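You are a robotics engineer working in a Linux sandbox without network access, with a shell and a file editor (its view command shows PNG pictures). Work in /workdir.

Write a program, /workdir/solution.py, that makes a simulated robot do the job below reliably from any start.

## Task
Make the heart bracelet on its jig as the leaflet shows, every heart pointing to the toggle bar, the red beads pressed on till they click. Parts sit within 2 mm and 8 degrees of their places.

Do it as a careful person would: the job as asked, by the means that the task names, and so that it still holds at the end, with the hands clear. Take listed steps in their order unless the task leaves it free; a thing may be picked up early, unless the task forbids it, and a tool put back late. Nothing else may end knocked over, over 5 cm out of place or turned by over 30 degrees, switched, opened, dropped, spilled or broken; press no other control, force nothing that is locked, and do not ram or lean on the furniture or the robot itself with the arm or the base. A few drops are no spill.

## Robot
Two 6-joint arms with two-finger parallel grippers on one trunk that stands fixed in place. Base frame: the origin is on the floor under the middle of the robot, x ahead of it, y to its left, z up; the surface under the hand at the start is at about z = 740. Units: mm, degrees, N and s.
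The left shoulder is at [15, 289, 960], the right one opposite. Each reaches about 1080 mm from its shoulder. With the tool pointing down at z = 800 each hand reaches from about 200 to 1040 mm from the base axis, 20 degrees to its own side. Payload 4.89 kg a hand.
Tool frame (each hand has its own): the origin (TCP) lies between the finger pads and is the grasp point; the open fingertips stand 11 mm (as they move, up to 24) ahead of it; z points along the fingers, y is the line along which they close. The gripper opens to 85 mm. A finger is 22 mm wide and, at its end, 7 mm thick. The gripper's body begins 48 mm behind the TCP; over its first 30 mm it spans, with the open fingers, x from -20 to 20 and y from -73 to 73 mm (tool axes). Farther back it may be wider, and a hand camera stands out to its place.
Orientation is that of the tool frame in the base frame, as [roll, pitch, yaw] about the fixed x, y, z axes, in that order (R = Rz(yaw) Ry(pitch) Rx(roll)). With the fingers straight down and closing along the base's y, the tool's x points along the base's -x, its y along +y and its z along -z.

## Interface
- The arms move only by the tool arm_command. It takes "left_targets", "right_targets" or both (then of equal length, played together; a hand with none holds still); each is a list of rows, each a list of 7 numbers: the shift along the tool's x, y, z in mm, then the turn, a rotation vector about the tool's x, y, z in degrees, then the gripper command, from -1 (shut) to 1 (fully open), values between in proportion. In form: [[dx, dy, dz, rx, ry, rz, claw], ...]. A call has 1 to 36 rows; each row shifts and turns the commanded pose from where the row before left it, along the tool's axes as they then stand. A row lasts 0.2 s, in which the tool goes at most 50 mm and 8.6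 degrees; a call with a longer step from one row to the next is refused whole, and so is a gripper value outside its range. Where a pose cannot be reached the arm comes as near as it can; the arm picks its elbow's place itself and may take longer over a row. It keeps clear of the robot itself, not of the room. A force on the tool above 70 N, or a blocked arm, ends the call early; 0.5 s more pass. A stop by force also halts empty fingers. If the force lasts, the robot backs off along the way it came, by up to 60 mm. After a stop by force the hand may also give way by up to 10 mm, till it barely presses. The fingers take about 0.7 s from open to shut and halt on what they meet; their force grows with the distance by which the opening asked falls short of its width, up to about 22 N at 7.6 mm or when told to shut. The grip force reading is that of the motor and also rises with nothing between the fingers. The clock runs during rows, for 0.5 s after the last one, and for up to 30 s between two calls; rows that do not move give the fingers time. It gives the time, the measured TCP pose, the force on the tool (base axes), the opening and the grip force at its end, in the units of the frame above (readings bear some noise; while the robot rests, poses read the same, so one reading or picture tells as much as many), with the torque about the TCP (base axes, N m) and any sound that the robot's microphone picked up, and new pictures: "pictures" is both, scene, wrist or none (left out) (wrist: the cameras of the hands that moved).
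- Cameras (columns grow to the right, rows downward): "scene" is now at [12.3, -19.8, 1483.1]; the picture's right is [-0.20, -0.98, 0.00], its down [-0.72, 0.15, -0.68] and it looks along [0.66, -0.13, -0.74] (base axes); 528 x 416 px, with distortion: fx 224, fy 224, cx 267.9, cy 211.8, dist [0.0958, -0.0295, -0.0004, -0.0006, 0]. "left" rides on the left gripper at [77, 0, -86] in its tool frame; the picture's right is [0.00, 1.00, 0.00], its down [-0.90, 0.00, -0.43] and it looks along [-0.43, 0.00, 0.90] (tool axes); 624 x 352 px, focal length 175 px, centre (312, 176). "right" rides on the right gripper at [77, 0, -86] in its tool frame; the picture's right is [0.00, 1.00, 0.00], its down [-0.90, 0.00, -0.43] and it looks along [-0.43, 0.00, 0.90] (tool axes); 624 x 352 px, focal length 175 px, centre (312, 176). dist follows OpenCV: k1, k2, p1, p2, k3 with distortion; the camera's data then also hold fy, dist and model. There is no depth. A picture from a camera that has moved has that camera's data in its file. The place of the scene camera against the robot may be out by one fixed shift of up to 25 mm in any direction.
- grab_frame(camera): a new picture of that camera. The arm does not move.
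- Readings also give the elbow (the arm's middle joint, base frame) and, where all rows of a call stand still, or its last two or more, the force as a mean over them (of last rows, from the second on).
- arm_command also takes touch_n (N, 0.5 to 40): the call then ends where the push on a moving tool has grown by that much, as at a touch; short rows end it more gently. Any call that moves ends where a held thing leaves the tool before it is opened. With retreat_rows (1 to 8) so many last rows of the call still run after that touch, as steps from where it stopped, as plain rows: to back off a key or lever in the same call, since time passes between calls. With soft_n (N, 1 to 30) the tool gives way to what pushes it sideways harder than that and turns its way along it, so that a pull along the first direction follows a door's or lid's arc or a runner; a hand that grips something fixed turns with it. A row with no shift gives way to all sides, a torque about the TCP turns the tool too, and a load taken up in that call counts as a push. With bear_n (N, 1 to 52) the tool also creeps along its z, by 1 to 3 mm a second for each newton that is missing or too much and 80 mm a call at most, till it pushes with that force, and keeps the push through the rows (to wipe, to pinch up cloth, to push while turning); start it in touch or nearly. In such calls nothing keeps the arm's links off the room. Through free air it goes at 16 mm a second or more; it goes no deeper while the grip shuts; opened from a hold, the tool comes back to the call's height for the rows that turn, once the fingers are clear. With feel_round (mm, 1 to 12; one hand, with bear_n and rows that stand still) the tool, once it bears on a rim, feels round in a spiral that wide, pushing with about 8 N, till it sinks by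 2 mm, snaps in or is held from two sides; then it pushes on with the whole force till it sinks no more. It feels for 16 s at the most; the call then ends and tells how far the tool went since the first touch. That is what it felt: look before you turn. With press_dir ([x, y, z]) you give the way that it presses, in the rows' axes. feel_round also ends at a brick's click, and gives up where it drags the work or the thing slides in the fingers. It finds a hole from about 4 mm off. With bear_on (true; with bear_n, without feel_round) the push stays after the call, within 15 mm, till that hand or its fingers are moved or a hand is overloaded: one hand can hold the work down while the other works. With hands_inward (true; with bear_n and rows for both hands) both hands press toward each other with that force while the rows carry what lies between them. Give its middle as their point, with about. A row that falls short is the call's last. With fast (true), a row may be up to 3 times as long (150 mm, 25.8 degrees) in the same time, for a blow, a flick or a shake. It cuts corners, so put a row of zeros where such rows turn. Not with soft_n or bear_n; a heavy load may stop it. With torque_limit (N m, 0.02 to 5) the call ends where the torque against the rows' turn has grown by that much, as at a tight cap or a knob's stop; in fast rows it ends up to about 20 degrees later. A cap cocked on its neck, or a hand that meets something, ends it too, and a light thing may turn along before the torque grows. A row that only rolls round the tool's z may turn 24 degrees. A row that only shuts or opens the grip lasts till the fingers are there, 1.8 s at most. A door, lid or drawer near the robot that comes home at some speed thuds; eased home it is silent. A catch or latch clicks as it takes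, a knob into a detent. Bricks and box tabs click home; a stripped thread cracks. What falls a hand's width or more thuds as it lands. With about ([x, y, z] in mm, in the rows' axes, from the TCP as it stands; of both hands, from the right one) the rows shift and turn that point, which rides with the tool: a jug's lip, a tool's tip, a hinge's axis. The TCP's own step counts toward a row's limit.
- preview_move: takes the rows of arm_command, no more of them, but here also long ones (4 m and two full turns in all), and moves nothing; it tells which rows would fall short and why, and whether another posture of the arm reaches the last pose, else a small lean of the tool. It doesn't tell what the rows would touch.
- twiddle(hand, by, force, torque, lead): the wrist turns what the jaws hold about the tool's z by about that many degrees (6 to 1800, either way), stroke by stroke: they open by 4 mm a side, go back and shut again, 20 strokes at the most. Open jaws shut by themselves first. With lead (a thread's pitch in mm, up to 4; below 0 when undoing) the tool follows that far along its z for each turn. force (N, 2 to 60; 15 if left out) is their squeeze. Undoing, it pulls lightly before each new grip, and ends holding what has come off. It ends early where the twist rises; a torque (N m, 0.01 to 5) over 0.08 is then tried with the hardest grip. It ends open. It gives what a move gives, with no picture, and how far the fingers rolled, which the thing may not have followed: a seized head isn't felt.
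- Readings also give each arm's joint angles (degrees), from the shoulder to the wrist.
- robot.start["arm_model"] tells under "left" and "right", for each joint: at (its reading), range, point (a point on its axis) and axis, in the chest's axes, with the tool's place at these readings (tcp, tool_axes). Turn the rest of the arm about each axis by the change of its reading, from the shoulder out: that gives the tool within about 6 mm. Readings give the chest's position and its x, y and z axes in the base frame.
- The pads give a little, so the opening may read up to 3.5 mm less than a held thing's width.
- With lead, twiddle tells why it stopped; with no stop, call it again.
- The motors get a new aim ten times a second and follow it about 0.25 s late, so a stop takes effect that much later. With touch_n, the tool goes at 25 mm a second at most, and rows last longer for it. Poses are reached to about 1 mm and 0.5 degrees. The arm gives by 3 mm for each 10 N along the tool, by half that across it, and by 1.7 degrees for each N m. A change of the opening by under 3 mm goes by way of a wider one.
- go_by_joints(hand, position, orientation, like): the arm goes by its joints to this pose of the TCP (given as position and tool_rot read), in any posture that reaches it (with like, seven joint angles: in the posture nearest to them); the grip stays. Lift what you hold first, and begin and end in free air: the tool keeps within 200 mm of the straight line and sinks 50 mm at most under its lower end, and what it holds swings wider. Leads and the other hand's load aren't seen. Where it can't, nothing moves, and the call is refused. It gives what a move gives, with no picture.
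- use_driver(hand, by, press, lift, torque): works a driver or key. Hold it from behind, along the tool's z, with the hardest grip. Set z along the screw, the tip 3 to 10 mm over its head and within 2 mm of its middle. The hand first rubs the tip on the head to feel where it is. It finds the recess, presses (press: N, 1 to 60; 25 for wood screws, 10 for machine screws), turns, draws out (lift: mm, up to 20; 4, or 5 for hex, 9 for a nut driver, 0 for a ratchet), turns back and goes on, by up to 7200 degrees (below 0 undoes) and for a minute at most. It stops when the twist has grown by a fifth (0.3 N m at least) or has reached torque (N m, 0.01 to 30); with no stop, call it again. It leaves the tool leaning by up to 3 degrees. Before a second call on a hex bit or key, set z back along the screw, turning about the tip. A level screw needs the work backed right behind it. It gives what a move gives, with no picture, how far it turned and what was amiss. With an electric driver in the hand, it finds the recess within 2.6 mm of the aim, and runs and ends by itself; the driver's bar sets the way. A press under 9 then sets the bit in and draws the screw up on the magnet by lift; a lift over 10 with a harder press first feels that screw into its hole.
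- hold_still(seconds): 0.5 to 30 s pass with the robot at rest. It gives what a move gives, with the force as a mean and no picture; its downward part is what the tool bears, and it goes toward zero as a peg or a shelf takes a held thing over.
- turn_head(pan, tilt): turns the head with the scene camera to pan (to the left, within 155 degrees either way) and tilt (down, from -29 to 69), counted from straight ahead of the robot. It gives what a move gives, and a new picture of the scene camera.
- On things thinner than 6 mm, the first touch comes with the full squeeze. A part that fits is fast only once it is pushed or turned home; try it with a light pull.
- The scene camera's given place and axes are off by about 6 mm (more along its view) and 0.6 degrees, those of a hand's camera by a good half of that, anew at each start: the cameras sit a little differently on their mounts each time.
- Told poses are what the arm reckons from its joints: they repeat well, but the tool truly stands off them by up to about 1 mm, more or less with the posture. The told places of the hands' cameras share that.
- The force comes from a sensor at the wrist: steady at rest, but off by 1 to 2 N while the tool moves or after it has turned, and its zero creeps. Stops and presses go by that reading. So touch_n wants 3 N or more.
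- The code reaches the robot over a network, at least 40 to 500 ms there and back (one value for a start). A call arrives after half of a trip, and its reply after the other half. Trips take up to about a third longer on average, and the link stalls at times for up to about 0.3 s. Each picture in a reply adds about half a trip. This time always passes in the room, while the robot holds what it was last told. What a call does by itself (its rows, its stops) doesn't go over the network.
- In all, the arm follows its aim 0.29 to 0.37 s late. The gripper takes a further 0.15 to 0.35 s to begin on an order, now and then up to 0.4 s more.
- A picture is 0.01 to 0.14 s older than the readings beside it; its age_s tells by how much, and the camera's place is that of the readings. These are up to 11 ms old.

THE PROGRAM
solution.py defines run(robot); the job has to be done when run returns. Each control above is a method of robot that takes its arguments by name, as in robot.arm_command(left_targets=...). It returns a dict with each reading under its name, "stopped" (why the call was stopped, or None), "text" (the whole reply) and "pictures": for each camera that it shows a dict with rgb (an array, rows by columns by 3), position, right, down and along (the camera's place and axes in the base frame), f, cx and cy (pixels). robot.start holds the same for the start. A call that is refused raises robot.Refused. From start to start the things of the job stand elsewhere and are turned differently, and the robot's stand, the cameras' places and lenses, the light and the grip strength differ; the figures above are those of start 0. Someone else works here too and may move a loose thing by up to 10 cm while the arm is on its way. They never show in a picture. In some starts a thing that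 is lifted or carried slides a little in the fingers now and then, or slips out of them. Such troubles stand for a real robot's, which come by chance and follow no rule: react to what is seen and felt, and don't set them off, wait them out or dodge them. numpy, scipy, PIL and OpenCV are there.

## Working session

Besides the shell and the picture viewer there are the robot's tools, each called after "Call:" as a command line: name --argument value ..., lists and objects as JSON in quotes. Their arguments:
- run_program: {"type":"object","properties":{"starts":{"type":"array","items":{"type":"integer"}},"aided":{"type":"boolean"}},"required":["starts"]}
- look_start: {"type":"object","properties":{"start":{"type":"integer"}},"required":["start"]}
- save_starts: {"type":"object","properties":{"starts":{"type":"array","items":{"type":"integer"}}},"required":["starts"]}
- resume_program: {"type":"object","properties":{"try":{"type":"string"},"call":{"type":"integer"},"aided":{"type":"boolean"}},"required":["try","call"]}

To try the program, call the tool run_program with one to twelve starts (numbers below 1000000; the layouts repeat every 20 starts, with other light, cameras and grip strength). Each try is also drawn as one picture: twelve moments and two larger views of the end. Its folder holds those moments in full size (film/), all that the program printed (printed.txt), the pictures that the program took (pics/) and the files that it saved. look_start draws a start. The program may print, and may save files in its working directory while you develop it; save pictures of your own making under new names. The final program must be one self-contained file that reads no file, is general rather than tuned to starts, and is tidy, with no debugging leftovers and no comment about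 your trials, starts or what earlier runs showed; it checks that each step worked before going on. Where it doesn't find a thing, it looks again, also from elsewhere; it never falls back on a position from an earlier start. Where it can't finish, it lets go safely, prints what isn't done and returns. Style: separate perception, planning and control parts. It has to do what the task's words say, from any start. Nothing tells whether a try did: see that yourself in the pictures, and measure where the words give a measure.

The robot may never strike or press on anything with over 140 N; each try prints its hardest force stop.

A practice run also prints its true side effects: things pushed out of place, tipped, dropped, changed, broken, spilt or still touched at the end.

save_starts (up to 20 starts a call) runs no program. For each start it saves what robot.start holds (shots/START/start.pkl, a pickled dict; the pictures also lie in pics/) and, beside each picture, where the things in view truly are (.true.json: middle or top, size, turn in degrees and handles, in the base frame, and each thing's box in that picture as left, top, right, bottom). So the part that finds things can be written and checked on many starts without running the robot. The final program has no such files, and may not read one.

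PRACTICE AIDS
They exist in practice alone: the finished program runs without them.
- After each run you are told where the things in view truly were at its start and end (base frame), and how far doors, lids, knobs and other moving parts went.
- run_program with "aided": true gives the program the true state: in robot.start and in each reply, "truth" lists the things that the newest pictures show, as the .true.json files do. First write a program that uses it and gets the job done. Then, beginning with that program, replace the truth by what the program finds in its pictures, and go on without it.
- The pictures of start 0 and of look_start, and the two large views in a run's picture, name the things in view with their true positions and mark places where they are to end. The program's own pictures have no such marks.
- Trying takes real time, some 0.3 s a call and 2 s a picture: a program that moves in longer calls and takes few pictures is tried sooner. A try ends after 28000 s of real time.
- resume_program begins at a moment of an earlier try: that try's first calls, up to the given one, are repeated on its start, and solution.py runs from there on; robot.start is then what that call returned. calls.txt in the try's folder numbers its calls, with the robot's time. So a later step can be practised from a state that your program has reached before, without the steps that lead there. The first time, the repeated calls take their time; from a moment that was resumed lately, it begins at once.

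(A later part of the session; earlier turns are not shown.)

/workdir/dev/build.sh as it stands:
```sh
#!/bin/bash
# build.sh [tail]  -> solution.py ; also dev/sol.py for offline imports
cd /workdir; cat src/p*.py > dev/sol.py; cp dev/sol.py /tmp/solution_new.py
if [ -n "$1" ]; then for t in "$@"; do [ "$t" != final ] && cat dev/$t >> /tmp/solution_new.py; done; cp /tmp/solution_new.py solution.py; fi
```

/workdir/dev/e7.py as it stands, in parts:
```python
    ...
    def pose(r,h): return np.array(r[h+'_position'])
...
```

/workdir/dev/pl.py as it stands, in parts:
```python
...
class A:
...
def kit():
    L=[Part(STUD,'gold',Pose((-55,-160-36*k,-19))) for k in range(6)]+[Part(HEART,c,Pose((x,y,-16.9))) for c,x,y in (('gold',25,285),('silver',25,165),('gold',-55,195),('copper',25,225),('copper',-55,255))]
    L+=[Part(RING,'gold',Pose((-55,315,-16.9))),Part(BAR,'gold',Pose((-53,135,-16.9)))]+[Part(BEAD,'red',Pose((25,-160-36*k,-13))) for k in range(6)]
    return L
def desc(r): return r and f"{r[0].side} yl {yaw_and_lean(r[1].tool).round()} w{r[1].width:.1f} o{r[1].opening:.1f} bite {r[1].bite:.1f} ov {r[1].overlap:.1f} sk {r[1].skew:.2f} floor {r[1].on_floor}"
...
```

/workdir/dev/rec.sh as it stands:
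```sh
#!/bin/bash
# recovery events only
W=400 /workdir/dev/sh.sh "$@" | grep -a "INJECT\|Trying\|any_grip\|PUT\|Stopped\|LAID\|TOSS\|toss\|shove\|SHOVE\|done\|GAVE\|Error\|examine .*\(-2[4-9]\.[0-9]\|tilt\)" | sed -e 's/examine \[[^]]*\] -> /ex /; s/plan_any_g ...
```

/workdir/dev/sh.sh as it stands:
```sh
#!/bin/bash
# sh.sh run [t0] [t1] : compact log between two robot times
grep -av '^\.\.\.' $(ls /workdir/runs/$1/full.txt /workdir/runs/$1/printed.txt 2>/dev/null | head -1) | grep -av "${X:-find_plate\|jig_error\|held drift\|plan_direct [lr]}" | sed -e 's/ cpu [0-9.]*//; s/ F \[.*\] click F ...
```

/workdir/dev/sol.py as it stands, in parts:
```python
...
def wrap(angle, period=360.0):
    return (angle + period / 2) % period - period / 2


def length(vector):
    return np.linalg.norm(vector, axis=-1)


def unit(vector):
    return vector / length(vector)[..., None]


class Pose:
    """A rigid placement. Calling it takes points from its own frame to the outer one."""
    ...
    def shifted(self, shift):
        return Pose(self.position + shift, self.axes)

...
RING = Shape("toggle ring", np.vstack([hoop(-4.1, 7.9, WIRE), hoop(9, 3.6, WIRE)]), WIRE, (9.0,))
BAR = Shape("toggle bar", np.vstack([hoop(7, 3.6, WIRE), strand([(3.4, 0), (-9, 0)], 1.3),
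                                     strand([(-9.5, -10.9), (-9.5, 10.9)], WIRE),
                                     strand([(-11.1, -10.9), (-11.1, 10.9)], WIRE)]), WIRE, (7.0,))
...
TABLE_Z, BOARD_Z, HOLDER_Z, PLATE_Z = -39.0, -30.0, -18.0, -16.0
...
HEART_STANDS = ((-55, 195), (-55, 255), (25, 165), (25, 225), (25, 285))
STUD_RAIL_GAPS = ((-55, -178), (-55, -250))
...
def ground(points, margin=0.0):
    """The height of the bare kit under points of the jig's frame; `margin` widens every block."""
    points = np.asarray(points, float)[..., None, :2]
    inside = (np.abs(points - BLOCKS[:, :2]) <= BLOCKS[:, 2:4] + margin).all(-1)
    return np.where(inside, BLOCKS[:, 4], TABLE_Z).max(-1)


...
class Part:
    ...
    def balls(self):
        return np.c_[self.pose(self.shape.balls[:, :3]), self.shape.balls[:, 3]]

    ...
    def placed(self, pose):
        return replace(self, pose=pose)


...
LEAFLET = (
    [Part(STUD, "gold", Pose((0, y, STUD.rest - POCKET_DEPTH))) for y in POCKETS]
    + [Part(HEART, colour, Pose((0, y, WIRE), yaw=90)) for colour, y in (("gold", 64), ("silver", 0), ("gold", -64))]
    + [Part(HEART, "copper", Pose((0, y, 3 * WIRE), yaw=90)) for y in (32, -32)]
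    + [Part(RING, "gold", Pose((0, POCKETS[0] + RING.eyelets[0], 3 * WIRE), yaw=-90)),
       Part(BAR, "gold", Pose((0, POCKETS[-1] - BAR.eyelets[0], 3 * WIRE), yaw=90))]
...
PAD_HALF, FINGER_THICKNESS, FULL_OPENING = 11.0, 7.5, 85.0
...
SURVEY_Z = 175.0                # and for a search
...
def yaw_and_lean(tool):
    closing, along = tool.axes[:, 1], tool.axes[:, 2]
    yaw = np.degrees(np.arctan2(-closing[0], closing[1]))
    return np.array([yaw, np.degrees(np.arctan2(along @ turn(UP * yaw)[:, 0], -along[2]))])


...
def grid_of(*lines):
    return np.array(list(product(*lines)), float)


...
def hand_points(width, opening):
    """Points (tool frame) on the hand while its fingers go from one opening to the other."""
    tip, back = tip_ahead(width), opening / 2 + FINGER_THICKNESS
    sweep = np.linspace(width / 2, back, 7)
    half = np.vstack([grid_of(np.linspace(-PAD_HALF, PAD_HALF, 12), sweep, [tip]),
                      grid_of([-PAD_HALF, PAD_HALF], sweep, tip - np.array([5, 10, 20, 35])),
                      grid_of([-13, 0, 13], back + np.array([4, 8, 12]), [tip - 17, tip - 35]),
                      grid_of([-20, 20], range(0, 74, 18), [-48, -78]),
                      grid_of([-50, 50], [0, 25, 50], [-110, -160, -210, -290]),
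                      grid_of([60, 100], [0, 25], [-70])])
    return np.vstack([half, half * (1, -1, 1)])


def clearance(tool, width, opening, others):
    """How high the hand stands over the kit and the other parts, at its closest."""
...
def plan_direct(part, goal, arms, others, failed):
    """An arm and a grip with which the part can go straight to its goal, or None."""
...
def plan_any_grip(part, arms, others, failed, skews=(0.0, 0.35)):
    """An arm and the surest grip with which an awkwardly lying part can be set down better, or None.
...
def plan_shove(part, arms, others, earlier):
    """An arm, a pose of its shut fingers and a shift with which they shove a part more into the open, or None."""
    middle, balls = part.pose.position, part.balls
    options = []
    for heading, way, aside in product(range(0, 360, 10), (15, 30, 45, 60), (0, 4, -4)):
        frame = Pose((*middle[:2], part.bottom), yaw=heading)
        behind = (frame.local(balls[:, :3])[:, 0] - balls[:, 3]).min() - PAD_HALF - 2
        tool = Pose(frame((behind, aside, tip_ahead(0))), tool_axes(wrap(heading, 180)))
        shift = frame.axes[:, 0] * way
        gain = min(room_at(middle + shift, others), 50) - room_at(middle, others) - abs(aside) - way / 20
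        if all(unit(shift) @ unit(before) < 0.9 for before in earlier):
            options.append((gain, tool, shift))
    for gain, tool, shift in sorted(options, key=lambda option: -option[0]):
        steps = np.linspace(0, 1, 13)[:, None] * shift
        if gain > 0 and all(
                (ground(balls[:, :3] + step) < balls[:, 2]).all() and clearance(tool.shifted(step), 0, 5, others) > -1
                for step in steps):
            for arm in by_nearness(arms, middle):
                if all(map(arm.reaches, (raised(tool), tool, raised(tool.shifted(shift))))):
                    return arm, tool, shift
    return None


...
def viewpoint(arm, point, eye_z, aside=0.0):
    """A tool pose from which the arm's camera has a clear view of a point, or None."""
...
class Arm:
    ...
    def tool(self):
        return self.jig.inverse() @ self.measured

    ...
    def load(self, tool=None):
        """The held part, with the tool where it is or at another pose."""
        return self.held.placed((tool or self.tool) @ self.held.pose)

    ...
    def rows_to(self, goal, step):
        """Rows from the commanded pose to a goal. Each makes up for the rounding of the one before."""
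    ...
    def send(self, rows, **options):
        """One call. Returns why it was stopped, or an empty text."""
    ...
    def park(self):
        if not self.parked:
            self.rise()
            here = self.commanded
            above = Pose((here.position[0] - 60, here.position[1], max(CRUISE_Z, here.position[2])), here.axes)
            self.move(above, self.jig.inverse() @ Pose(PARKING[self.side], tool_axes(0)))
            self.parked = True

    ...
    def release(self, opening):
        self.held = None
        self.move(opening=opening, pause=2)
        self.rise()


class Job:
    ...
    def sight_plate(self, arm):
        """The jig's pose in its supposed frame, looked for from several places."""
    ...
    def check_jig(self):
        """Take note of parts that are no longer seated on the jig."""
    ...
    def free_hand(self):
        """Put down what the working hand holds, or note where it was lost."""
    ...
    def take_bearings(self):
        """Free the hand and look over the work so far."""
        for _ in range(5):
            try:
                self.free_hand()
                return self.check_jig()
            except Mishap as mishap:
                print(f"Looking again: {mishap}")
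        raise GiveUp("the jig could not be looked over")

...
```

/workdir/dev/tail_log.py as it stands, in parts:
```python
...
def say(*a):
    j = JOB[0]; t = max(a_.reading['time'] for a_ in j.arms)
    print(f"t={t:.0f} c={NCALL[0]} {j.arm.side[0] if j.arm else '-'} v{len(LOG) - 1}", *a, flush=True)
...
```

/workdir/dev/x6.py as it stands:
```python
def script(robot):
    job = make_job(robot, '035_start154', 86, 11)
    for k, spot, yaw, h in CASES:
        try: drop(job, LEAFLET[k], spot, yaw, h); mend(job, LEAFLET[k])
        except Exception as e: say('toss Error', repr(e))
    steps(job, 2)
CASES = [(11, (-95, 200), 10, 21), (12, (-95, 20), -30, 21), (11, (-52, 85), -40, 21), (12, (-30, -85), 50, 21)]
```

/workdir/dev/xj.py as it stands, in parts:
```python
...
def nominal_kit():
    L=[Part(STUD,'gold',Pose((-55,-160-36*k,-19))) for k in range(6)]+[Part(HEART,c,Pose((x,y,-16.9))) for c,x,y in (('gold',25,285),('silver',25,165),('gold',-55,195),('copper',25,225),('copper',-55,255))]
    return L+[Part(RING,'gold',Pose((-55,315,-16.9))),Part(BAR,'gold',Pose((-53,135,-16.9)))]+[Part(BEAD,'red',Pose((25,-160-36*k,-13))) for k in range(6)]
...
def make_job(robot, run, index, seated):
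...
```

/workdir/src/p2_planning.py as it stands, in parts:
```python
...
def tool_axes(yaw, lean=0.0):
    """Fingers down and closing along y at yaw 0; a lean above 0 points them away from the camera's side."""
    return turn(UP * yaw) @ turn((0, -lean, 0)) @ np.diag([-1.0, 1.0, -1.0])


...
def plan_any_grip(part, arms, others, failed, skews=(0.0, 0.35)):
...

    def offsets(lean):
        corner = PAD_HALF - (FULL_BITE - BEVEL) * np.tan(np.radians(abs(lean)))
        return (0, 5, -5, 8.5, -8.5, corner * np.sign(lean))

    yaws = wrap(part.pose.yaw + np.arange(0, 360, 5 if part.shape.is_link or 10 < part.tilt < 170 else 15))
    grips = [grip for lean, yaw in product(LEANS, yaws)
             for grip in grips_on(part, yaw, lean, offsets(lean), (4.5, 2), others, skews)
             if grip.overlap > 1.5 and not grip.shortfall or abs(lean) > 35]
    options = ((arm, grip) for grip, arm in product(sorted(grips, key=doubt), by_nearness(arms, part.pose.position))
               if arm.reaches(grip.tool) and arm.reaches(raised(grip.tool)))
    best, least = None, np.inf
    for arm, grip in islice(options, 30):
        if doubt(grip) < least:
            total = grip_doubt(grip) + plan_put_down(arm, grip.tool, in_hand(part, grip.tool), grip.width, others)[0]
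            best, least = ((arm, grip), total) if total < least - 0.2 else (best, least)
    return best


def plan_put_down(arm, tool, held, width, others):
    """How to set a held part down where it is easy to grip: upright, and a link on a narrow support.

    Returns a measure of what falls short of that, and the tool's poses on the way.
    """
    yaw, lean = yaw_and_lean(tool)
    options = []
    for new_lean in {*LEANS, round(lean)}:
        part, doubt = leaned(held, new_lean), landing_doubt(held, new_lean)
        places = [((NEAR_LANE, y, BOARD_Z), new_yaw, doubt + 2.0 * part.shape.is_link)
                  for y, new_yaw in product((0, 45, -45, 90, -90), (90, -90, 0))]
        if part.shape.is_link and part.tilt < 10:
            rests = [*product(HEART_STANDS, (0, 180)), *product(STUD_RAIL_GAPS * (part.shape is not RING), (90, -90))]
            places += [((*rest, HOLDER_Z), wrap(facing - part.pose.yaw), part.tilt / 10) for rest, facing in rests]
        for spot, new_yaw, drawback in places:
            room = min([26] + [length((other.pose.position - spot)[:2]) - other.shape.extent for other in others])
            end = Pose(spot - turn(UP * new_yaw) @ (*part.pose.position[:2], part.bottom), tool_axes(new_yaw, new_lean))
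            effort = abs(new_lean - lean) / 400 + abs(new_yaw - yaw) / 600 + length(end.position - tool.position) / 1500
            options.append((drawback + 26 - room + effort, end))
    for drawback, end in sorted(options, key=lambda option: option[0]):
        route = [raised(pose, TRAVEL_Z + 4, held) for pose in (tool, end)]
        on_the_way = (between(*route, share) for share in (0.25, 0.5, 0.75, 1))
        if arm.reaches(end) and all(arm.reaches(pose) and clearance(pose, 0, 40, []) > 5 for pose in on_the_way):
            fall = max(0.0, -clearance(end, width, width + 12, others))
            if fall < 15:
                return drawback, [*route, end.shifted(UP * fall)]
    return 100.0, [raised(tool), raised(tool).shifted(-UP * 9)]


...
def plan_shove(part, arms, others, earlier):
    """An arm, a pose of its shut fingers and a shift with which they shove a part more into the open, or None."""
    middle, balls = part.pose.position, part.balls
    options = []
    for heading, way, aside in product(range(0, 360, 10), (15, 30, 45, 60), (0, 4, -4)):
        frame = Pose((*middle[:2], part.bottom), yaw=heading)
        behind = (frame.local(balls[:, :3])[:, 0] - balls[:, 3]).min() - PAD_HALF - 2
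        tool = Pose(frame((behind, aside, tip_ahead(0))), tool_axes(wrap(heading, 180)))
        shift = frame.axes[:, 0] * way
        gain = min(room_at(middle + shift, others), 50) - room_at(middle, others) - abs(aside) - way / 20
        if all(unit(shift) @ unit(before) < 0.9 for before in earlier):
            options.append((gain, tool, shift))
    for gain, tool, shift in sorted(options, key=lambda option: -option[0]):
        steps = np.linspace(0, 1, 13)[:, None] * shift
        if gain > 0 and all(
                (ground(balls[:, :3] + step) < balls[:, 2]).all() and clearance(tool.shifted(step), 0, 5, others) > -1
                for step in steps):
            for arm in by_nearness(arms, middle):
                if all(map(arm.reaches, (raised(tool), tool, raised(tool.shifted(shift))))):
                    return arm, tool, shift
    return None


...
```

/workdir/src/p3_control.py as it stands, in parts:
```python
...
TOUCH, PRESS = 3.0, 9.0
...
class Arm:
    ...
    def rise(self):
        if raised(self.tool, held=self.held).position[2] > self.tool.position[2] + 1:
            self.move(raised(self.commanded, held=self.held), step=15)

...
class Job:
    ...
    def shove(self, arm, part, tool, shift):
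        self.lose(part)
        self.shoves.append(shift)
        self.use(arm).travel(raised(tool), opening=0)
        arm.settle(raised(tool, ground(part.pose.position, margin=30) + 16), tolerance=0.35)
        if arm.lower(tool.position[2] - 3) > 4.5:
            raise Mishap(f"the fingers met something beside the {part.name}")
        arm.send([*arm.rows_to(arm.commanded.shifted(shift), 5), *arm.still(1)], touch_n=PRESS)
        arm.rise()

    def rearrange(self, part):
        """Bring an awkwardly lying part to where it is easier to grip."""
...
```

```bash
cd /workdir; python - <<'EOF'
p='src/p2_planning.py'; s=open(p).read()
def rep(a,b):
    global s
    assert s.count(a)==1,(s.count(a),a); s=s.replace(a,b)
rep('''            rests = [*product(HEART_STANDS, (0, 180)), *product(STUD_RAIL_GAPS * (part.shape is not RING), (90, -90))]
            places += [((*rest, HOLDER_Z), wrap(facing - part.pose.yaw), part.tilt / 10) for rest, facing in rests]
''','''            places += [((*rest, HOLDER_Z), wrap(facing - part.pose.yaw), drawback + part.tilt / 10)
                       for rest, facing, drawback in supports_for(part.shape)]
''')
rep('''def plan_put_down(arm''','''def supports_for(shape):
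    """Narrow supports over whose sides a link sticks out: the place, the link's yaw there, and a drawback.

    The ring is too small for the rail of the studs; across a stand it takes one more grip to turn it.
    """
    crosswise = (HEART_STANDS, (90, -90), [1.0]) if shape is RING else (STUD_RAIL_GAPS, (90, -90), [0.0])
    return [*product(HEART_STANDS, (0, 180), [0.0]), *product(*crosswise)]


def plan_put_down(arm''')
rep('''             if grip.overlap > 1.5 and not grip.shortfall or abs(lean) > 35]
''','''             if (grip.overlap > 1.5 and not grip.shortfall or abs(lean) > 35) and sum(map(grip.resembles, failed)) < 3]
''')
open(p,'w').write(s)
p='src/p3_control.py'; s=open(p).read()
rep('''touch_n=PRESS)
        arm.rise()
''','''touch_n=PRESS)
        arm.rise()
        self.failed.clear()
''')
open(p,'w').write(s)
EOF
dev/build.sh tail_log.py xj.py x4.py x6.py; awk 'length>120{print FILENAME": "FNR}' src/*.py
```

```text
(no output)
```

Call:
resume_program --try "035_start154" --call 287 --aided true

```text
start 154: the program ran to its end; ended at 1671 s after 427 calls; force stops 0; side effects: none; picture: runs/040_start154/film.png
truly, at the start (base frame, mm): gold heart link middle [815.0, 355.0, 762.0], turned -180.0 degrees; copper heart link middle [815.0, 295.0, 762.0], turned -180.0 degrees; silver heart link middle [815.0, 235.0, 762.0], turned -180.0 degrees; copper heart link middle [735.0, 325.0, 762.0], turned -180.0 degrees; gold heart link middle [735.0, 265.0, 762.0], turned -180.0 degrees; toggle bar middle [737.0, 205.0, 762.0], turned -180.0 degrees; toggle ring middle [735.0, 385.0, 762.0], turned 180.0 degrees; cap bead middle [815.0, -162.0, 766.0], turned -90.0 degrees; cap bead middle [815.0, -198.0, 766.0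], turned -90.0 degrees; cap bead middle [815.0, -234.0, 766.0], turned -90.0 degrees; cap bead middle [815.0, -270.0, 766.0], turned -90.0 degrees; bracelet jig middle [790.0, 70.0, 765.0], turned -90.0 degrees; work board middle [800.0, 70.0, 750.0], turned -90.0 degrees
truly, at the end (base frame, mm): link stud middle [790.0, 150.0, 783.0], turned -90.0 degrees; link stud middle [790.0, 118.0, 783.0], turned -90.0 degrees; link stud middle [790.0, 86.0, 783.0], turned -90.0 degrees; link stud middle [790.0, 54.0, 783.0], turned -90.0 degrees; link stud middle [790.0, 22.0, 783.0], turned -89.0 degrees; link stud middle [790.0, -10.0, 783.0], turned -89.0 degrees; gold heart link middle [790.0, 134.0, 780.0], turned -89.0 degrees; copper heart link middle [791.0, 102.0, 782.0], turned -90.0 degrees; silver heart link middle [790.0, 70.0, 780.0], turned -90.0 degrees; copper heart link middle [790.0, 38.0, 782.0], turned -90.0 degrees; gold heart link middle [790.0, 6.0, 780.0], turned -90.0 degrees; toggle bar middle [735.0, 240.0, 750.0], turned 4.0 degrees; toggle ring middle [742.0, 150.0, 750.0], turned -38.0 degrees; cap bead middle [815.0, -90.0, 766.0], turned -90.0 degrees; cap bead middle [815.0, -126.0, 766.0], turned -90.0 degrees; cap bead middle [815.0, -162.0, 766.0], turned -90.0 degrees
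30 retries;  l v217 END cpu 333 seated 11
```

```bash
cd /workdir; W=170 dev/rec.sh 040_start154 | sed 's/gold toggle //; s/ floor.*//' | head -100
```

```text
t=603 l TOSSED ring (-95, 200) 10
t=610 l ex [ring -101.1,196.0,-28.9 yaw 3.5 s0.86] truth [-101.1 197.1 -30.2] yaw -176.0
t=610 l any left [-92.09 200.07 -9.07] [ 18. -62.] w18.0 o27.0 bite 2.3 ov -0.1
t=639 l PUT DOWN [ring -54.4,194.5,-16.5 yaw 90.1 s0.86] [105. -62.]
t=649 l any left [-54.65 195.46 2.75] [0. 0.] w26.8 o35.8 bite 3.8 ov 11.0
t=675 l PUT DOWN [ring -55.0,195.0,-13.9 yaw 180.0 s0.85] [90. 0.]
t=684 l done: grippable
t=705 l TOSSED bar (-95, 20) -30
t=712 l ex [bar -109.1,26.4,-28.9 yaw -25.4 s0.88] truth [-109.1 28.1 -30.3] yaw 155.0
t=712 l any left [-103.49 38.83 -9.19] [ 65. -62.] w23.9 o32.9 bite 2.3 ov 0.0
t=740 l PUT DOWN [bar 24.3,165.0,-16.5 yaw 0.0 s0.88] [ 90. -62.]
t=750 l done: grippable
t=775 l TOSSED ring (-52, 85) -40
t=783 l ex [ring -47.7,79.3,-28.9 yaw 141.6 s0.87] truth [-48.1 81.1 -30.2] yaw -38.0
t=783 l any None
Trying again: the fingers met something beside the ring
t=814 l ex [ring -47.7,79.4,-28.9 yaw 141.8 s0.85] truth [-48.1 81.1 -30.2] yaw -38.0
      2 t=814 l any None
Trying again: the ring lies where it cannot be gripped
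t=836 l ex [ring -47.7,79.6,-28.9 yaw 142.1 s0.85] truth [-48.1 81.1 -30.2] yaw -38.0
      2 t=836 l any None
Trying again: the ring lies where it cannot be gripped
t=857 l ex [ring -47.7,79.4,-28.9 yaw 141.7 s0.86] truth [-48.1 81.1 -30.2] yaw -38.0
      2 t=857 l any None
Trying again: the ring lies where it cannot be gripped
t=879 l ex [ring -47.8,79.3,-28.9 yaw 141.5 s0.85] truth [-48.1 81.1 -30.2] yaw -38.0
      2 t=879 l any None
Trying again: the ring lies where it cannot be gripped
t=900 l ex [ring -47.9,79.4,-28.9 yaw 141.4 s0.87] truth [-48.1 81.1 -30.2] yaw -38.0
      2 t=900 l any None
Trying again: the ring lies where it cannot be gripped
t=922 l ex [ring -47.9,79.3,-28.9 yaw 141.7 s0.85] truth [-48.1 81.1 -30.2] yaw -38.0
      2 t=922 l any None
Trying again: the ring lies where it cannot be gripped
t=943 l ex [ring -47.8,79.2,-28.9 yaw 141.7 s0.86] truth [-48.1 81.1 -30.2] yaw -38.0
      2 t=943 l any None
Trying again: the ring lies where it cannot be gripped
t=956 l GAVE UP
t=964 l ex [ring -47.7,79.3,-28.9 yaw 141.3 s0.87] truth [-48.1 81.1 -30.2] yaw -38.0
t=1088 l TOSSED bar (-30, -85) 50
t=1096 l ex [bar -65.3,-105.7,-28.9 yaw 173.5 s0.88] truth [ -65.1 -104.9 -30.4] yaw -6.0 tilt 180
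t=1096 l any left [ -73.41 -121.08 -9.28] [-127. -62.] w26.9 o35.9 bite 2.3 ov -0.1
Trying again: the left arm fell short by 62 mm
t=1119 l ex [bar -65.3,-105.6,-28.9 yaw 174.0 s0.87] truth [ -65.1 -104.9 -30.4] yaw -6.0 tilt 180
t=1119 l any right [ -66.18 -116.71 -7.43] [-96. -55.] w23.9 o32.9 bite 2.2 ov -0.2
Trying again: the bar slipped out of the fingers
t=1158 r toss Error GiveUp('the jig could not be looked over')
t=1172 l ex [bar -55.2,170.0,-28.9 yaw -175.3 s0.90] truth [-55.1 171.1 -30.2] yaw 4.0
t=1254 l ex [ring -47.7,79.5,-28.9 yaw 141.7 s0.85] truth [-48.1 81.1 -30.2] yaw -38.0
      2 t=1254 l any None
Trying again: the ring lies where it cannot be gripped
t=1276 l ex [ring -47.6,79.3,-28.9 yaw 141.1 s0.85] truth [-48.1 81.1 -30.2] yaw -38.0
      2 t=1276 l any None
Trying again: the ring lies where it cannot be gripped
t=1298 l ex [ring -47.8,79.4,-28.9 yaw 142.3 s0.87] truth [-48.1 81.1 -30.2] yaw -38.0
      2 t=1298 l any None
Trying again: the ring lies where it cannot be gripped
t=1321 l ex [ring -47.5,79.3,-28.9 yaw 141.8 s0.84] truth [-48.1 81.1 -30.2] yaw -38.0
      2 t=1321 l any None
Trying again: the ring lies where it cannot be gripped
t=1343 l ex [ring -47.7,79.3,-28.9 yaw 142.0 s0.86] truth [-48.1 81.1 -30.2] yaw -38.0
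      2 t=1343 l any None
Trying again: the ring lies where it cannot be gripped
t=1364 l ex [ring -47.7,79.3,-28.9 yaw 141.5 s0.86] truth [-48.1 81.1 -30.2] yaw -38.0
      2 t=1364 l any None
Trying again: the ring lies where it cannot be gripped
t=1386 l ex [ring -47.7,79.5,-28.9 yaw 141.5 s0.86] truth [-48.1 81.1 -30.2] yaw -38.0
      2 t=1386 l any None
Trying again: the ring lies where it cannot be gripped
t=1408 l ex [ring -47.7,79.4,-28.9 yaw 141.9 s0.86] truth [-48.1 81.1 -30.2] yaw -38.0
      2 t=1408 l any None
Trying again: the ring lies where it cannot be gripped
t=1429 l ex [ring -47.7,79.4,-28.9 yaw 141.5 s0.86] truth [-48.1 81.1 -30.2] yaw -38.0
      2 t=1429 l any None
Trying again: the ring lies where it cannot be gripped
t=1450 l ex [ring -47.7,79.2,-28.9 yaw 141.1 s0.87] truth [-48.1 81.1 -30.2] yaw -38.0
      2 t=1450 l any None
Trying again: the ring lies where it cannot be gripped
t=1472 l ex [ring -47.7,79.5,-28.9 yaw 142.2 s0.86] truth [-48.1 81.1 -30.2] yaw -38.0
      2 t=1472 l any None
Trying again: the ring lies where it cannot be gripped
t=1493 l ex [ring -47.8,79.2,-28.9 yaw 141.5 s0.86] truth [-48.1 81.1 -30.2] yaw -38.0
      2 t=1493 l any None
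Trying again: the ring lies where it cannot be gripped
t=1513 l ex [ring -47.7,79.4,-28.9 yaw 141.5 s0.87] truth [-48.1 81.1 -30.2] yaw -38.0
      2 t=1513 l any None
Trying again: the ring lies where it cannot be gripped
t=1533 l ex [ring -47.5,79.2,-28.9 yaw 141.4 s0.86] truth [-48.1 81.1 -30.2] yaw -38.0
      2 t=1533 l any None
Trying again: the ring lies where it cannot be gripped
t=1553 l ex [ring -47.5,79.2,-28.9 yaw 141.3 s0.86] truth [-48.1 81.1 -30.2] yaw -38.0
      2 t=1553 l any None
Trying again: the ring lies where it cannot be gripped
t=1574 l ex [ring -47.7,79.3,-28.9 yaw 141.4 s0.87] truth [-48.1 81.1 -30.2] yaw -38.0
      2 t=1574 l any None
Trying again: the ring lies where it cannot be gripped
t=1597 l ex [ring -47.6,79.3,-28.9 yaw 141.6 s0.85] truth [-48.1 81.1 -30.2] yaw -38.0
      2 t=1597 l any None
Trying again: the ring lies where it cannot be gripped
t=1616 l ex [ring -47.7,79.2,-28.9 yaw 141.3 s0.86] truth [-48.1 81.1 -30.2] yaw -38.0
```

```bash
cd /workdir; W=230 dev/sh.sh 040_start154 783 814; W=260 dev/sh.sh 040_start154 1096 1172
```

```text
t=783 l v23 examine [gold toggle ring -47.8,79.4,-28.9 yaw 142.2 s0.83] -> [gold toggle ring -47.7,79.3,-28.9 yaw 141.6 s0.87] truth [-48.1 81.1 -30.2] yaw -38.0
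t=783 l v23 plan_direct None
t=783 l v23 plan_any_grip None
t=799 l v23 lower to -9.3 left 6.74 stop=True xy [-48.19 101.29 -2.53]
Trying again: the fingers met something beside the gold toggle ring
t=809 l v26 spot [-48. 79.] [gol bar 25,166,-17 0.87] [gol ring -48,79,-29 0.86]
t=814 l v28 examine [gold toggle ring -47.6,79.2,-28.9 yaw 142.3 s0.86] -> [gold toggle ring -47.7,79.4,-28.9 yaw 141.8 s0.85] truth [-48.1 81.1 -30.2] yaw -38.0
t=814 l v28 plan_direct None
t=814 l v28 plan_any_grip None
t=814 l v28 plan_any_grip None
Trying again: the gold toggle ring lies where it cannot be gripped
t=1096 l v89 examine [gold toggle bar -65.3,-105.7,-28.9 yaw 174.9 s0.85] -> [gold toggle bar -65.3,-105.7,-28.9 yaw 173.5 s0.88] truth [ -65.1 -104.9 -30.4] yaw -6.0 tilt 180
t=1096 l v89 plan_direct None
t=1096 l v89 plan_any_grip left [ -73.41 -121.08 -9.28] [-127. -62.] w26.9 o35.9 bite 2.3 ov -0.1 floor True
Trying again: the left arm fell short by 62 mm
t=1113 l v92 spot [ -65. -106.] [gol bar -66,-106,-29 0.85]
t=1119 l v94 examine [gold toggle bar -65.7,-105.8,-28.9 yaw 175.5 s0.85] -> [gold toggle bar -65.3,-105.6,-28.9 yaw 174.0 s0.87] truth [ -65.1 -104.9 -30.4] yaw -6.0 tilt 180
t=1119 l v94 plan_direct None
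t=1119 l v94 plan_any_grip right [ -66.18 -116.71 -7.43] [-96. -55.] w23.9 o32.9 bite 2.2 ov -0.2 floor True
t=1141 r v94 lower to -10.4 left 2.64 stop=True xy [ -66.28 -116.98 -7.8 ]
Trying again: the gold toggle bar slipped out of the fingers
Looking again: the right arm fell short by 138 mm
Looking again: the right arm fell short by 136 mm
Looking again: the right arm fell short by 133 mm
Looking again: the right arm fell short by 131 mm
Looking again: the right arm fell short by 126 mm
t=1158 r v94 toss Error GiveUp('the jig could not be looked over')
t=1166 l v95 spot [-56. 195.] [gol bar -55,170,-29 0.87] [gol ring -48,80,-29 0.81]
t=1172 l v97 examine [gold toggle bar -55.4,170.2,-28.9 yaw -175.1 s0.87] -> [gold toggle bar -55.2,170.0,-28.9 yaw -175.3 s0.90] truth [-55.1 171.1 -30.2] yaw 4.0
```

```bash
cd /workdir; grep -a "t=1141\|t=1158\|t=1166" runs/040_start154/full.txt | cut -c1-60; awk '$2>1135 && $2<1170' runs/040_start154/calls.txt; head -3 runs/040_start154/calls.txt; python - <<'EOF'
import pickle
s=pickle.load(open('/workdir/shots/0/start.pkl','rb'))
m=s['arm_model']['right']
print(m['range'], m['at'], s['right_joint angles'])
EOF
```

```text
t=1141 c=231 r v94   lower to -10.4 left 2.64 stop=True xy [
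t=1158 c=240 r v94 toss Error GiveUp('the jig could not be l
t=1166 c=242 l v95 spot [-56. 195.] cpu 1.4 [gol  bar -55,17
515 1136.1 s arm_command
516 1137.3 s arm_command
517 1138.5 s arm_command
518 1141.4 s arm_command
519 1143.2 s arm_command
520 1144.9 s arm_command
521 1149.3 s arm_command
522 1151.3 s arm_command
523 1153.3 s arm_command
524 1154.4 s arm_command
525 1155.5 s arm_command
526 1156.5 s arm_command
527 1157.6 s arm_command
528 1162.9 s arm_command
529 1166.5 s arm_command
530 1169.3 s arm_command
1 2.8 s arm_command
2 5.8 s arm_command
3 7.7 s arm_command
[[-170.0, 170.0], [-95.0, 112.0], [0.0, 0.0], [2.0, 164.0], [-66.0, 273.0], [-170.0, 170.0], [-175.0, 175.0]] [-11.32, 6.22, 0.0, 96.99, 103.23, 90.01, -11.35] [-11.3, 6.2, 0.0, 97.0, 103.2, 90.0, -11.3]
```

```bash
cd /workdir; cat > dev/x7.py <<'EOF'
def script(robot):
    job = make_job(robot, '040_start154', 94, 11); arm = job.arm
    def show(w): say(w, arm.tool.position, yaw_and_lean(arm.tool), arm.reading['right_joint angles'], arm.reading['stopped'])
    show('start')
    arm.claw = 0; arm.rise(); show('risen')
    goal = viewpoint(arm, (0, 0, PLATE_Z), SURVEY_Z + 45); say('goal', goal.position, yaw_and_lean(goal))
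    keep = arm.aim; rows = list(arm.rows_to(goal, 45)); arm.aim = keep
    print(robot.preview_move(right_targets=rows)['text'])
    for row in rows:
        arm.send([row]); show('row')
    print(arm.reading['text'])
EOF
dev/build.sh tail_log.py xj.py x7.py
```

```text
(no output)
```

Call:
resume_program --try "040_start154" --call 521 --aided true

```text
start 154: the program ran to its end; ended at 1166 s after 15 calls; force stops 0; side effects: none; picture: runs/041_start154/film.png
truly, at the start (base frame, mm): gold heart link middle [815.0, 355.0, 762.0], turned -180.0 degrees; copper heart link middle [815.0, 295.0, 762.0], turned -180.0 degrees; silver heart link middle [815.0, 235.0, 762.0], turned -180.0 degrees; copper heart link middle [735.0, 325.0, 762.0], turned -180.0 degrees; gold heart link middle [735.0, 265.0, 762.0], turned -180.0 degrees; toggle bar middle [737.0, 205.0, 762.0], turned -180.0 degrees; toggle ring middle [735.0, 385.0, 762.0], turned 180.0 degrees; cap bead middle [815.0, -162.0, 766.0], turned -90.0 degrees; cap bead middle [815.0, -198.0, 766.0], turned -90.0 degrees; cap bead middle [815.0, -234.0, 766.0], turned -90.0 degrees; cap bead middle [815.0, -270.0, 766.0], turned -90.0 degrees; bracelet jig middle [790.0, 70.0, 765.0], turned -90.0 degrees; work board middle [800.0, 70.0, 750.0], turned -90.0 degrees
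truly, at the end (base frame, mm): link stud middle [790.0, 150.0, 783.0], turned -90.0 degrees; link stud middle [790.0, 118.0, 783.0], turned -90.0 degrees; link stud middle [790.0, 86.0, 783.0], turned -90.0 degrees; link stud middle [790.0, 54.0, 783.0], turned -90.0 degrees; link stud middle [790.0, 22.0, 783.0], turned -89.0 degrees; link stud middle [790.0, -10.0, 783.0], turned -89.0 degrees; gold heart link middle [790.0, 134.0, 780.0], turned -89.0 degrees; copper heart link middle [791.0, 102.0, 782.0], turned -90.0 degrees; silver heart link middle [790.0, 70.0, 780.0], turned -90.0 degrees; copper heart link middle [790.0, 38.0, 782.0], turned -90.0 degrees; gold heart link middle [790.0, 6.0, 780.0], turned -90.0 degrees; toggle bar middle [735.0, 240.0, 750.0], turned 4.0 degrees; cap bead middle [815.0, -90.0, 766.0], turned -90.0 degrees; cap bead middle [815.0, -126.0, 766.0], turned -90.0 degrees; cap bead middle [815.0, -162.0, 766.0], turned -90.0 degrees; bracelet jig middle [790.0, 70.0, 765.0], turned -90.0 degrees
0 retries;  =14 l v-1 END cpu 1 seated 11
```

```bash
cd /workdir; cut -c1-420 runs/041_start154/full.txt | head -50
```

```text
t=1149 c=0 l v-1 start [-309.58  451.14  220.43] [-0.3 -0.1] [25.9, 68.3, 0.0, 53.1, 153.5, 42.8, 130.1] stopped in row 16 (right hand): the held thing left the tool; the commanded pose is now the measured one
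t=1149 c=0 l v-1 risen [-309.58  451.14  220.43] [-0.3 -0.1] [25.9, 68.3, 0.0, 53.1, 153.5, 42.8, 130.1] stopped in row 16 (right hand): the held thing left the tool; the commanded pose is now the measured one
t=1149 c=0 l v-1 goal [ 50.7   -1.93 125.89] [-0.  0.]
every row is in reach
t=1151 c=1 l v-1 row [-283.68  418.74  213.41] [-0.3 -0.1] [25.9, 68.3, 0.0, 53.2, 153.5, 42.8, 130.1] None
t=1152 c=2 l v-1 row [-257.88  386.85  207.08] [-0.3 -0.2] [25.9, 68.2, 0.0, 53.2, 153.5, 42.8, 130.1] None
t=1153 c=3 l v-1 row [-232.58  353.35  199.96] [-0.3 -0.2] [25.8, 68.2, 0.0, 53.2, 153.6, 42.8, 130.1] None
t=1154 c=4 l v-1 row [-206.58  322.05  193.34] [-0.2 -0.2] [25.9, 68.3, 0.0, 53.2, 153.5, 42.8, 130.1] None
t=1155 c=5 l v-1 row [-180.98  289.46  186.21] [-0.3 -0.2] [25.9, 68.3, 0.0, 53.2, 153.6, 42.8, 130.1] None
t=1156 c=6 l v-1 row [-154.78  256.66  179.79] [-0.3 -0.2] [25.9, 68.3, 0.0, 53.2, 153.6, 42.8, 130.1] None
t=1157 c=7 l v-1 row [-129.08  225.17  172.46] [-0.3 -0.2] [25.9, 68.3, 0.0, 53.2, 153.5, 42.8, 130.1] None
t=1158 c=8 l v-1 row [-103.88  192.57  166.44] [-0.3 -0.2] [25.9, 68.2, 0.0, 53.2, 153.5, 42.8, 130.1] None
t=1159 c=9 l v-1 row [-77.79 160.18 158.92] [-0.3 -0.2] [25.8, 68.3, 0.0, 53.1, 153.2, 42.5, 130.1] None
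t=1160 c=10 l v-1 row [-56.29 131.08 153.1 ] [-0.6 -0.4] [24.4, 69.6, 0.0, 51.2, 150.3, 38.3, 129.3] None
t=1162 c=11 l v-1 row [-44.89 116.88 148.69] [-0.3 -0.5] [23.2, 70.7, 0.0, 50.0, 149.1, 34.4, 129.1] None
t=1163 c=12 l v-1 row [-44.89 116.88 148.59] [-0.3 -0.5] [23.2, 70.7, 0.0, 50.0, 149.1, 34.4, 129.1] None
t=1164 c=13 l v-1 row [-44.89 116.78 148.49] [-0.3 -0.5] [23.2, 70.7, 0.0, 50.0, 149.1, 34.4, 129.1] None
t=1166 c=14 l v-1 row [-45.39 116.78 148.39] [-0.3 -0.6] [23.2, 70.7, 0.0, 50.1, 149.4, 34.4, 129.2] None
time: 1165.8
left_position: [744.7, 185.8, 928.6]
left_tool_rot: [-179.7, -0.6, 179.7]
left_force: [-31.8, 24.4, 4.2]
left_moment: [-0.41, -0.11, -0.28]
left_opening: 49.1
left_grasp_force: 8.1
left_joint angles: [8.1, 35.3, 0.0, 74.9, 109.7, 89.6, 7.8]
left_elbow: [302.0, 377.9, 1307.0]
left hand out of reach, approached as far as the arm can: row 1 (row 1: the arm would meet the other arm; short by 42.0 mm and 0.0 degrees)
right_position: [747.4, 237.8, 826.9]
right_tool_rot: [-170.0, -59.7, 83.5]
right_force: [32.6, -24.4, -3.2]
right_moment: [2.99, 3.4, 2.05]
right_opening: 0.0
right_grasp_force: 22.1
right_joint angles: [23.2, 70.7, 0.0, 50.1, 149.4, 34.4, 129.2]
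right_elbow: [426.0, -255.0, 1100.2]
left joints allow a turn about the tool's z of: [180.0, -160.0]
chest position: [0.1, -0.1, 959.9]
chest axes: [[1.0, 0.0, 0.0], [0.0, 1.0, 0.0], [0.0, 0.0, 1.0]]
head pan, tilt: [-2.8, 36.2]
t=1166 c=14 l v-1 END cpu 1 seated 11
```

```bash
cd /workdir; cat > dev/x7.py <<'EOF'
def script(robot):
    job = make_job(robot, '040_start154', 94, 11); arm = job.arm = job.arms[1]; job.arms[0].parked = True
    def show(w): say(w, arm.tool.position, yaw_and_lean(arm.tool), arm.reading['right_joint angles'], arm.reading['stopped'])
    show('start')
    arm.release(25); show('risen')
    try: job.sight_plate(arm)
    except Mishap as m: print(m)
    show('after'); print(arm.reading['text'])
    try: arm.park()
    except Mishap as m: print(m)
    show('parked')
EOF
dev/build.sh tail_log.py xj.py x7.py
```

```text
(no output)
```

Call:
resume_program --try "040_start154" --call 521 --aided true

```text
start 154: the program ran to its end; ended at 1159 s after 3 calls; force stops 0; side effects: none; picture: runs/042_start154/film.png
truly, at the start (base frame, mm): gold heart link middle [815.0, 355.0, 762.0], turned -180.0 degrees; copper heart link middle [815.0, 295.0, 762.0], turned -180.0 degrees; silver heart link middle [815.0, 235.0, 762.0], turned -180.0 degrees; copper heart link middle [735.0, 325.0, 762.0], turned -180.0 degrees; gold heart link middle [735.0, 265.0, 762.0], turned -180.0 degrees; toggle bar middle [737.0, 205.0, 762.0], turned -180.0 degrees; toggle ring middle [735.0, 385.0, 762.0], turned 180.0 degrees; cap bead middle [815.0, -162.0, 766.0], turned -90.0 degrees; cap bead middle [815.0, -198.0, 766.0], turned -90.0 degrees; cap bead middle [815.0, -234.0, 766.0], turned -90.0 degrees; cap bead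 middle [815.0, -270.0, 766.0], turned -90.0 degrees; bracelet jig middle [790.0, 70.0, 765.0], turned -90.0 degrees; work board middle [800.0, 70.0, 750.0], turned -90.0 degrees
truly, at the end (base frame, mm): gold heart link middle [790.0, 134.0, 780.0], turned -89.0 degrees; copper heart link middle [791.0, 102.0, 782.0], turned -90.0 degrees; silver heart link middle [790.0, 70.0, 780.0], turned -90.0 degrees; copper heart link middle [790.0, 38.0, 782.0], turned -90.0 degrees; gold heart link middle [790.0, 6.0, 780.0], turned -90.0 degrees; toggle bar middle [735.0, 240.0, 750.0], turned 4.0 degrees; toggle ring middle [742.0, 150.0, 750.0], turned -38.0 degrees; cap bead middle [815.0, -126.0, 766.0], turned -90.0 degrees; teal t-shirt middle [637.0, -720.0, 762.0], its own corners (two of the hem, then the upper outer ends) [[586.0, -743.0, 743.0], [641.0, -714.0, 742.0], [669.0, -782.0, 741.0], [593.0, -605.0, 741.0]], the middle of its top edge [682.0, -685.0, 742.0], 22% lying open
0 retries;  c=3 r v-1 END cpu 1 seated 11
```

```bash
cd /workdir; cut -c1-420 runs/042_start154/full.txt | head -50
```

```text
t=1149 c=0 r v-1 start [-55.93 183.44  47.01] [-89.89 -54.92] [25.9, 68.3, 0.0, 53.1, 153.5, 42.8, 130.1] stopped in row 16 (right hand): the held thing left the tool; the commanded pose is now the measured one
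t=1151 c=1 r v-1 risen [-55.93 183.54  47.11] [-89.89 -54.92] [25.9, 68.3, 0.0, 53.1, 153.5, 42.8, 130.1] None
the right arm fell short by 138 mm
t=1154 c=2 r v-1 after [-29.99 113.12  86.09] [-55.95 -30.22] [24.7, 79.2, 0.0, 4.4, 78.8, 60.2, 79.5] None
time: 1153.6
left_position: [480.4, 520.3, 1000.3]
left_tool_rot: [180.0, -0.1, 179.7]
left_force: [-0.7, -0.8, 0.0]
left_moment: [0.11, -0.09, -0.01]
left_opening: 35.5
left_grasp_force: 0.2
left_joint angles: [-31.4, -7.4, 0.0, 118.2, 110.7, 90.1, -31.7]
left_elbow: [17.1, 384.9, 1381.1]
right_position: [760.7, 183.1, 865.4]
right_tool_rot: [179.5, -30.2, 124.1]
right_force: [1.7, -1.2, 2.4]
right_moment: [0.0, 0.11, 0.09]
right_opening: 25.0
right_grasp_force: 0.0
right_joint angles: [24.7, 79.2, 0.0, 4.4, 78.8, 60.2, 79.5]
right_elbow: [435.9, -239.2, 1040.0]
right hand out of reach, approached as far as the arm can: row 6 (row 6: joint 3 at its end (1 is at the shoulder); short by 5.0 mm and 2.0 degrees)
right joints allow a turn about the tool's z of: [90.0, -250.0]
chest position: [0.1, -0.1, 959.9]
chest axes: [[1.0, 0.0, 0.0], [0.0, 1.0, 0.0], [0.0, 0.0, 1.0]]
head pan, tilt: [-2.8, 36.2]
t=1159 c=3 r v-1 parked [-305.93 -591.6   220.73] [ 0.3 -0. ] [-31.5, -7.2, 0.0, 118.0, 110.7, 89.8, -31.6] None
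t=1159 c=3 r v-1 END cpu 1 seated 11
```

```bash
cd /workdir; cp dev/sol.py /tmp/sol_old.py; python - <<'EOF'
p='src/p2_planning.py'; s=open(p).read()
def rep(a,b):
    global s
    assert s.count(a)==1,(s.count(a),a); s=s.replace(a,b)
rep('''                      grid_of([-13, 0, 13], back + np.array([4, 8, 12]), [tip - 17, tip - 35]),
''','''                      *(grid_of([-PAD_HALF, 0, PAD_HALF], [back + 0.65 * up], [tip - up]) for up in (5, 10)),
                      grid_of([-13, 0, 13], back + np.array([4, 8, 12]), [tip - 17, tip - 35]),
''')
rep('''        if all(unit(shift) @ unit(before) < 0.9 for before in earlier):
            options.append((gain, tool, shift))
    for gain, tool, shift in sorted(options, key=lambda option: -option[0]):
        steps = np.linspace(0, 1, 13)[:, None] * shift
        if gain > 0 and all(
                (ground(balls[:, :3] + step) < balls[:, 2]).all() and clearance(tool.shifted(step), 0, 5, others) > -1
                for step in steps):
''','''        if gain > 0:
            options.append((gain / (1 + sum(length(shift - before) < 15 for before in earlier)), tool, shift))
    for _, tool, shift in sorted(options, key=lambda option: -option[0]):
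        if all((ground(balls[:, :3] + step) < balls[:, 2]).all() and clearance(tool.shifted(step), 0, 2, others) > -1
               for step in np.linspace(0, 1, 13)[:, None] * shift):
''')
rep("(15, 30, 45, 60), (0, 4, -4))","(15, 30, 45, 60), (0, 4, -4, 8, -8))")
open(p,'w').write(s)
p='src/p3_control.py'; s=open(p).read()
rep('''        for _ in range(5):
            try:
                self.free_hand()
                return self.check_jig()
''','''        for again in range(5):
            try:
                self.free_hand()
                if again:
                    self.arm.park()
                return self.check_jig()
''')
open(p,'w').write(s)
EOF
dev/build.sh; cat dev/pl.py; cat dev/p7.py | head -30
```

```text
from dl import *
class A:
    def __init__(s,side,J):
        st=pickle.load(open('/workdir/shots/0/start.pkl','rb'));s.side=side;s.reach=Reach(st,side);s.jig=Pose((*J,779))
    def reaches(s,t,margin=0): return s.reach.spare(s.jig@t)>=margin
def kit():
    L=[Part(STUD,'gold',Pose((-55,-160-36*k,-19))) for k in range(6)]+[Part(HEART,c,Pose((x,y,-16.9))) for c,x,y in (('gold',25,285),('silver',25,165),('gold',-55,195),('copper',25,225),('copper',-55,255))]
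    L+=[Part(RING,'gold',Pose((-55,315,-16.9))),Part(BAR,'gold',Pose((-53,135,-16.9)))]+[Part(BEAD,'red',Pose((25,-160-36*k,-13))) for k in range(6)]
    return L
def desc(r): return r and f"{r[0].side} yl {yaw_and_lean(r[1].tool).round()} w{r[1].width:.1f} o{r[1].opening:.1f} bite {r[1].bite:.1f} ov {r[1].overlap:.1f} sk {r[1].skew:.2f} floor {r[1].on_floor}"
if __name__=='__main__':
  for J in ((790,70),):
    arms=[A('left',J),A('right',J)];L=kit();print(J)
    for k,g in enumerate(LEAFLET):
        r=plan_direct(L[k],g,arms,L[k+1:]+LEAFLET[:k],[])
        if k in(0,5,6,9,11,12,13,18) or not r: print('  ',g.name,desc(r))
    rng=np.random.default_rng(1)
    for k,pos in ((6,(-95,0,-28.9)),(6,(78,100,-28.9)),(8,(-30,-60,-14.9)),(11,(-95,200,-28.9)),(12,(-95,0,-28.9)),(12,(-50,0,-28.9)),(2,(-95,-200,-25.5)),(2,(-95,-100,-25.5)),(3,(-22,30,-11.5))):
        for yaw in (5,70,140,-100):
            p=L[k].placed(Pose(pos,turn(UP*yaw)@turn((0,107*(k<6),0))));o=L[k+1:]+LEAFLET[:k]
            t=time.time();r=plan_any_grip(p,arms,o,[])
            d=r and plan_put_down(r[0],r[1].tool,in_hand(p,r[1].tool),r[1].width,o)
            print(p.name,pos,yaw,desc(r),d and f"-> {d[0]:.1f} {d[1][-1].position.round()} {yaw_and_lean(d[1][-1]).round()} tilt {p.placed(d[1][-1]@r[1].tool.inverse()@p.pose).tilt:.0f} h {d[1][0].position[2]:.0f}",f'{time.time()-t:.1f}s')
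from pl import *
J=(790,70); arms=[A('left',J),A('right',J)];L=kit()
for k,pos,yaw in ((7,(-56.8,20.9,-28.9),50.7),(12,(-1.1,202.7,-28.9),-113),(12,(7.2,199.9,-28.9),-92)):
    p=L[k].placed(Pose(pos,yaw=yaw)); o=[q for q in L if q is not L[k]]
    s=plan_shove(p,arms,o)
    if s: print(s[0].side,s[1].position,yaw_and_lean(s[1]),s[2],'clear',[round(clearance(s[1].shifted(UP*z),0,0,o+[p]),1) for z in (0,3,10)],'spare',[round(s[0].reach.spare(s[0].jig@t),1) for t in (s[1],raised(s[1]))])
```

```bash
cd /workdir/dev; cat > p8.py <<'EOF'
from pl import *
import importlib.util, sol
spec=importlib.util.spec_from_file_location('old','/tmp/sol_old.py'); old=importlib.util.module_from_spec(spec); spec.loader.exec_module(old)
new_hp=sol.hand_points; diff=0
for J in ((790,-130),(640,70),(790,-80),(690,20),(640,-80),(740,-80),(790,70),(740,-130),(690,-30)):
    arms=[A('left',J),A('right',J)];L=kit()
    for k,g in enumerate(LEAFLET):
        out=[]
        for hp in (old.hand_points,new_hp):
            sol.hand_points=hp; r=plan_direct(L[k],g,arms,L[k+1:]+LEAFLET[:k],[]); out.append(r and desc(r)+str(r[1].tool.position.round(1)))
        if out[0]!=out[1] or not out[1]: diff+=1; print(J,k,out)
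print('differences',diff)
J=(790,70); arms=[A('left',J),A('right',J)];L=kit()
for k,pos,yaw in ((11,(-47.7,79.3,-28.9),141.6),(7,(-56.8,20.9,-28.9),50.7),(12,(-1.1,202.7,-28.9),-113),(12,(-48,0,-28.9),-92),(11,(-46,-40,-28.9),90)):
    p=L[k].placed(Pose(pos,yaw=yaw)); o=L[k+1:]+LEAFLET[:k]
    t=time.time(); print(desc(plan_any_grip(p,arms,o,[])),round(time.time()-t,1)); earlier=[]
    for _ in range(2):
        t=time.time(); s=plan_shove(p,arms,o,earlier)
        if s: print('   ',s[0].side,s[1].position,yaw_and_lean(s[1]),s[2],round(time.time()-t,1)); earlier.append(s[2])
EOF
python p8.py
```

```text
differences 0
None 4.1
None 4.3
    left [-55.47  -6.14  -6.26] [-70.   0.] [-20.52  56.38   0.  ] 0.4
    left [-55.47  -6.14  -6.26] [-70.   0.] [-15.39  42.29   0.  ] 0.5
left yl [-113.   46.] w24.0 o33.0 bite 2.0 ov -0.4 sk 0.00 floor True 4.9
    left [-23.85 215.84  -6.46] [-30.   0.] [12.99 -7.5   0.  ] 0.3
    left [ 19.48 190.82  -6.46] [-30.   0.] [-38.97  22.5    0.  ] 0.3
None 6.2
None 4.1
```

```bash
cd /workdir; python - <<'EOF'
p='src/p2_planning.py'; s=open(p).read()
def rep(a,b):
    global s
    assert s.count(a)==1,(s.count(a),a); s=s.replace(a,b)
rep("for heading, way, aside in product(range(0, 360, 10), (15, 30, 45, 60), (0, 4, -4, 8, -8)):",
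    "for heading, twist, way, aside in product(range(0, 360, 10), (0, 90), (15, 30, 45, 60), (0, 4, -4, 8, -8)):")
rep("tool_axes(wrap(heading, 180)))","tool_axes(wrap(heading + twist, 180)))")
open(p,'w').write(s)
EOF
dev/build.sh; cd dev; sed -i 's/^for J in ((790,-130).*/for J in ():/' p8.py; python p8.py; cd ..; cat > dev/x6.py <<'EOF'
def script(robot):
    job = make_job(robot, '040_start154', 20, 11)
    job.arm = job.arms[0]; job.arms[0].parked = False
    job.loose = [Part(BAR, 'gold', Pose((25, 165, -16.9)))] + nominal_kit()[13:]
    job.lost = Part(RING, 'gold', Pose((-48, 80, -29)))
    steps(job, 2)
EOF
grep -a "TOSSED" runs/040_start154/full.txt | cut -c1-80; dev/build.sh tail_log.py xj.py x6.py
```

```text
differences 0
None 4.0
None 4.0
    left [-51.71  -4.77  -6.26] [20.  0.] [-20.52  56.38   0.  ] 0.8
    left [-53.1   54.44  -6.26] [-20.   0.] [-20.52 -56.38   0.  ] 0.8
left yl [-113.   46.] w24.0 o33.0 bite 2.0 ov -0.4 sk 0.00 floor True 4.5
    left [-23.85 215.84  -6.46] [-30.   0.] [12.99 -7.5   0.  ] 0.6
    left [ 19.48 190.82  -6.46] [-30.   0.] [-38.97  22.5    0.  ] 0.6
None 5.9
None 4.3
t=603 c=15 l v1 TOSSED gold toggle ring (-95, 200) 10
t=705 c=62 l v12 TOSSED gold toggle bar (-95, 20) -30
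t=775 c=96 l v20 TOSSED gold toggle ring (-52, 85) -40
t=1088 c=211 l v86 TOSSED gold toggle bar (-30, -85) 50
```

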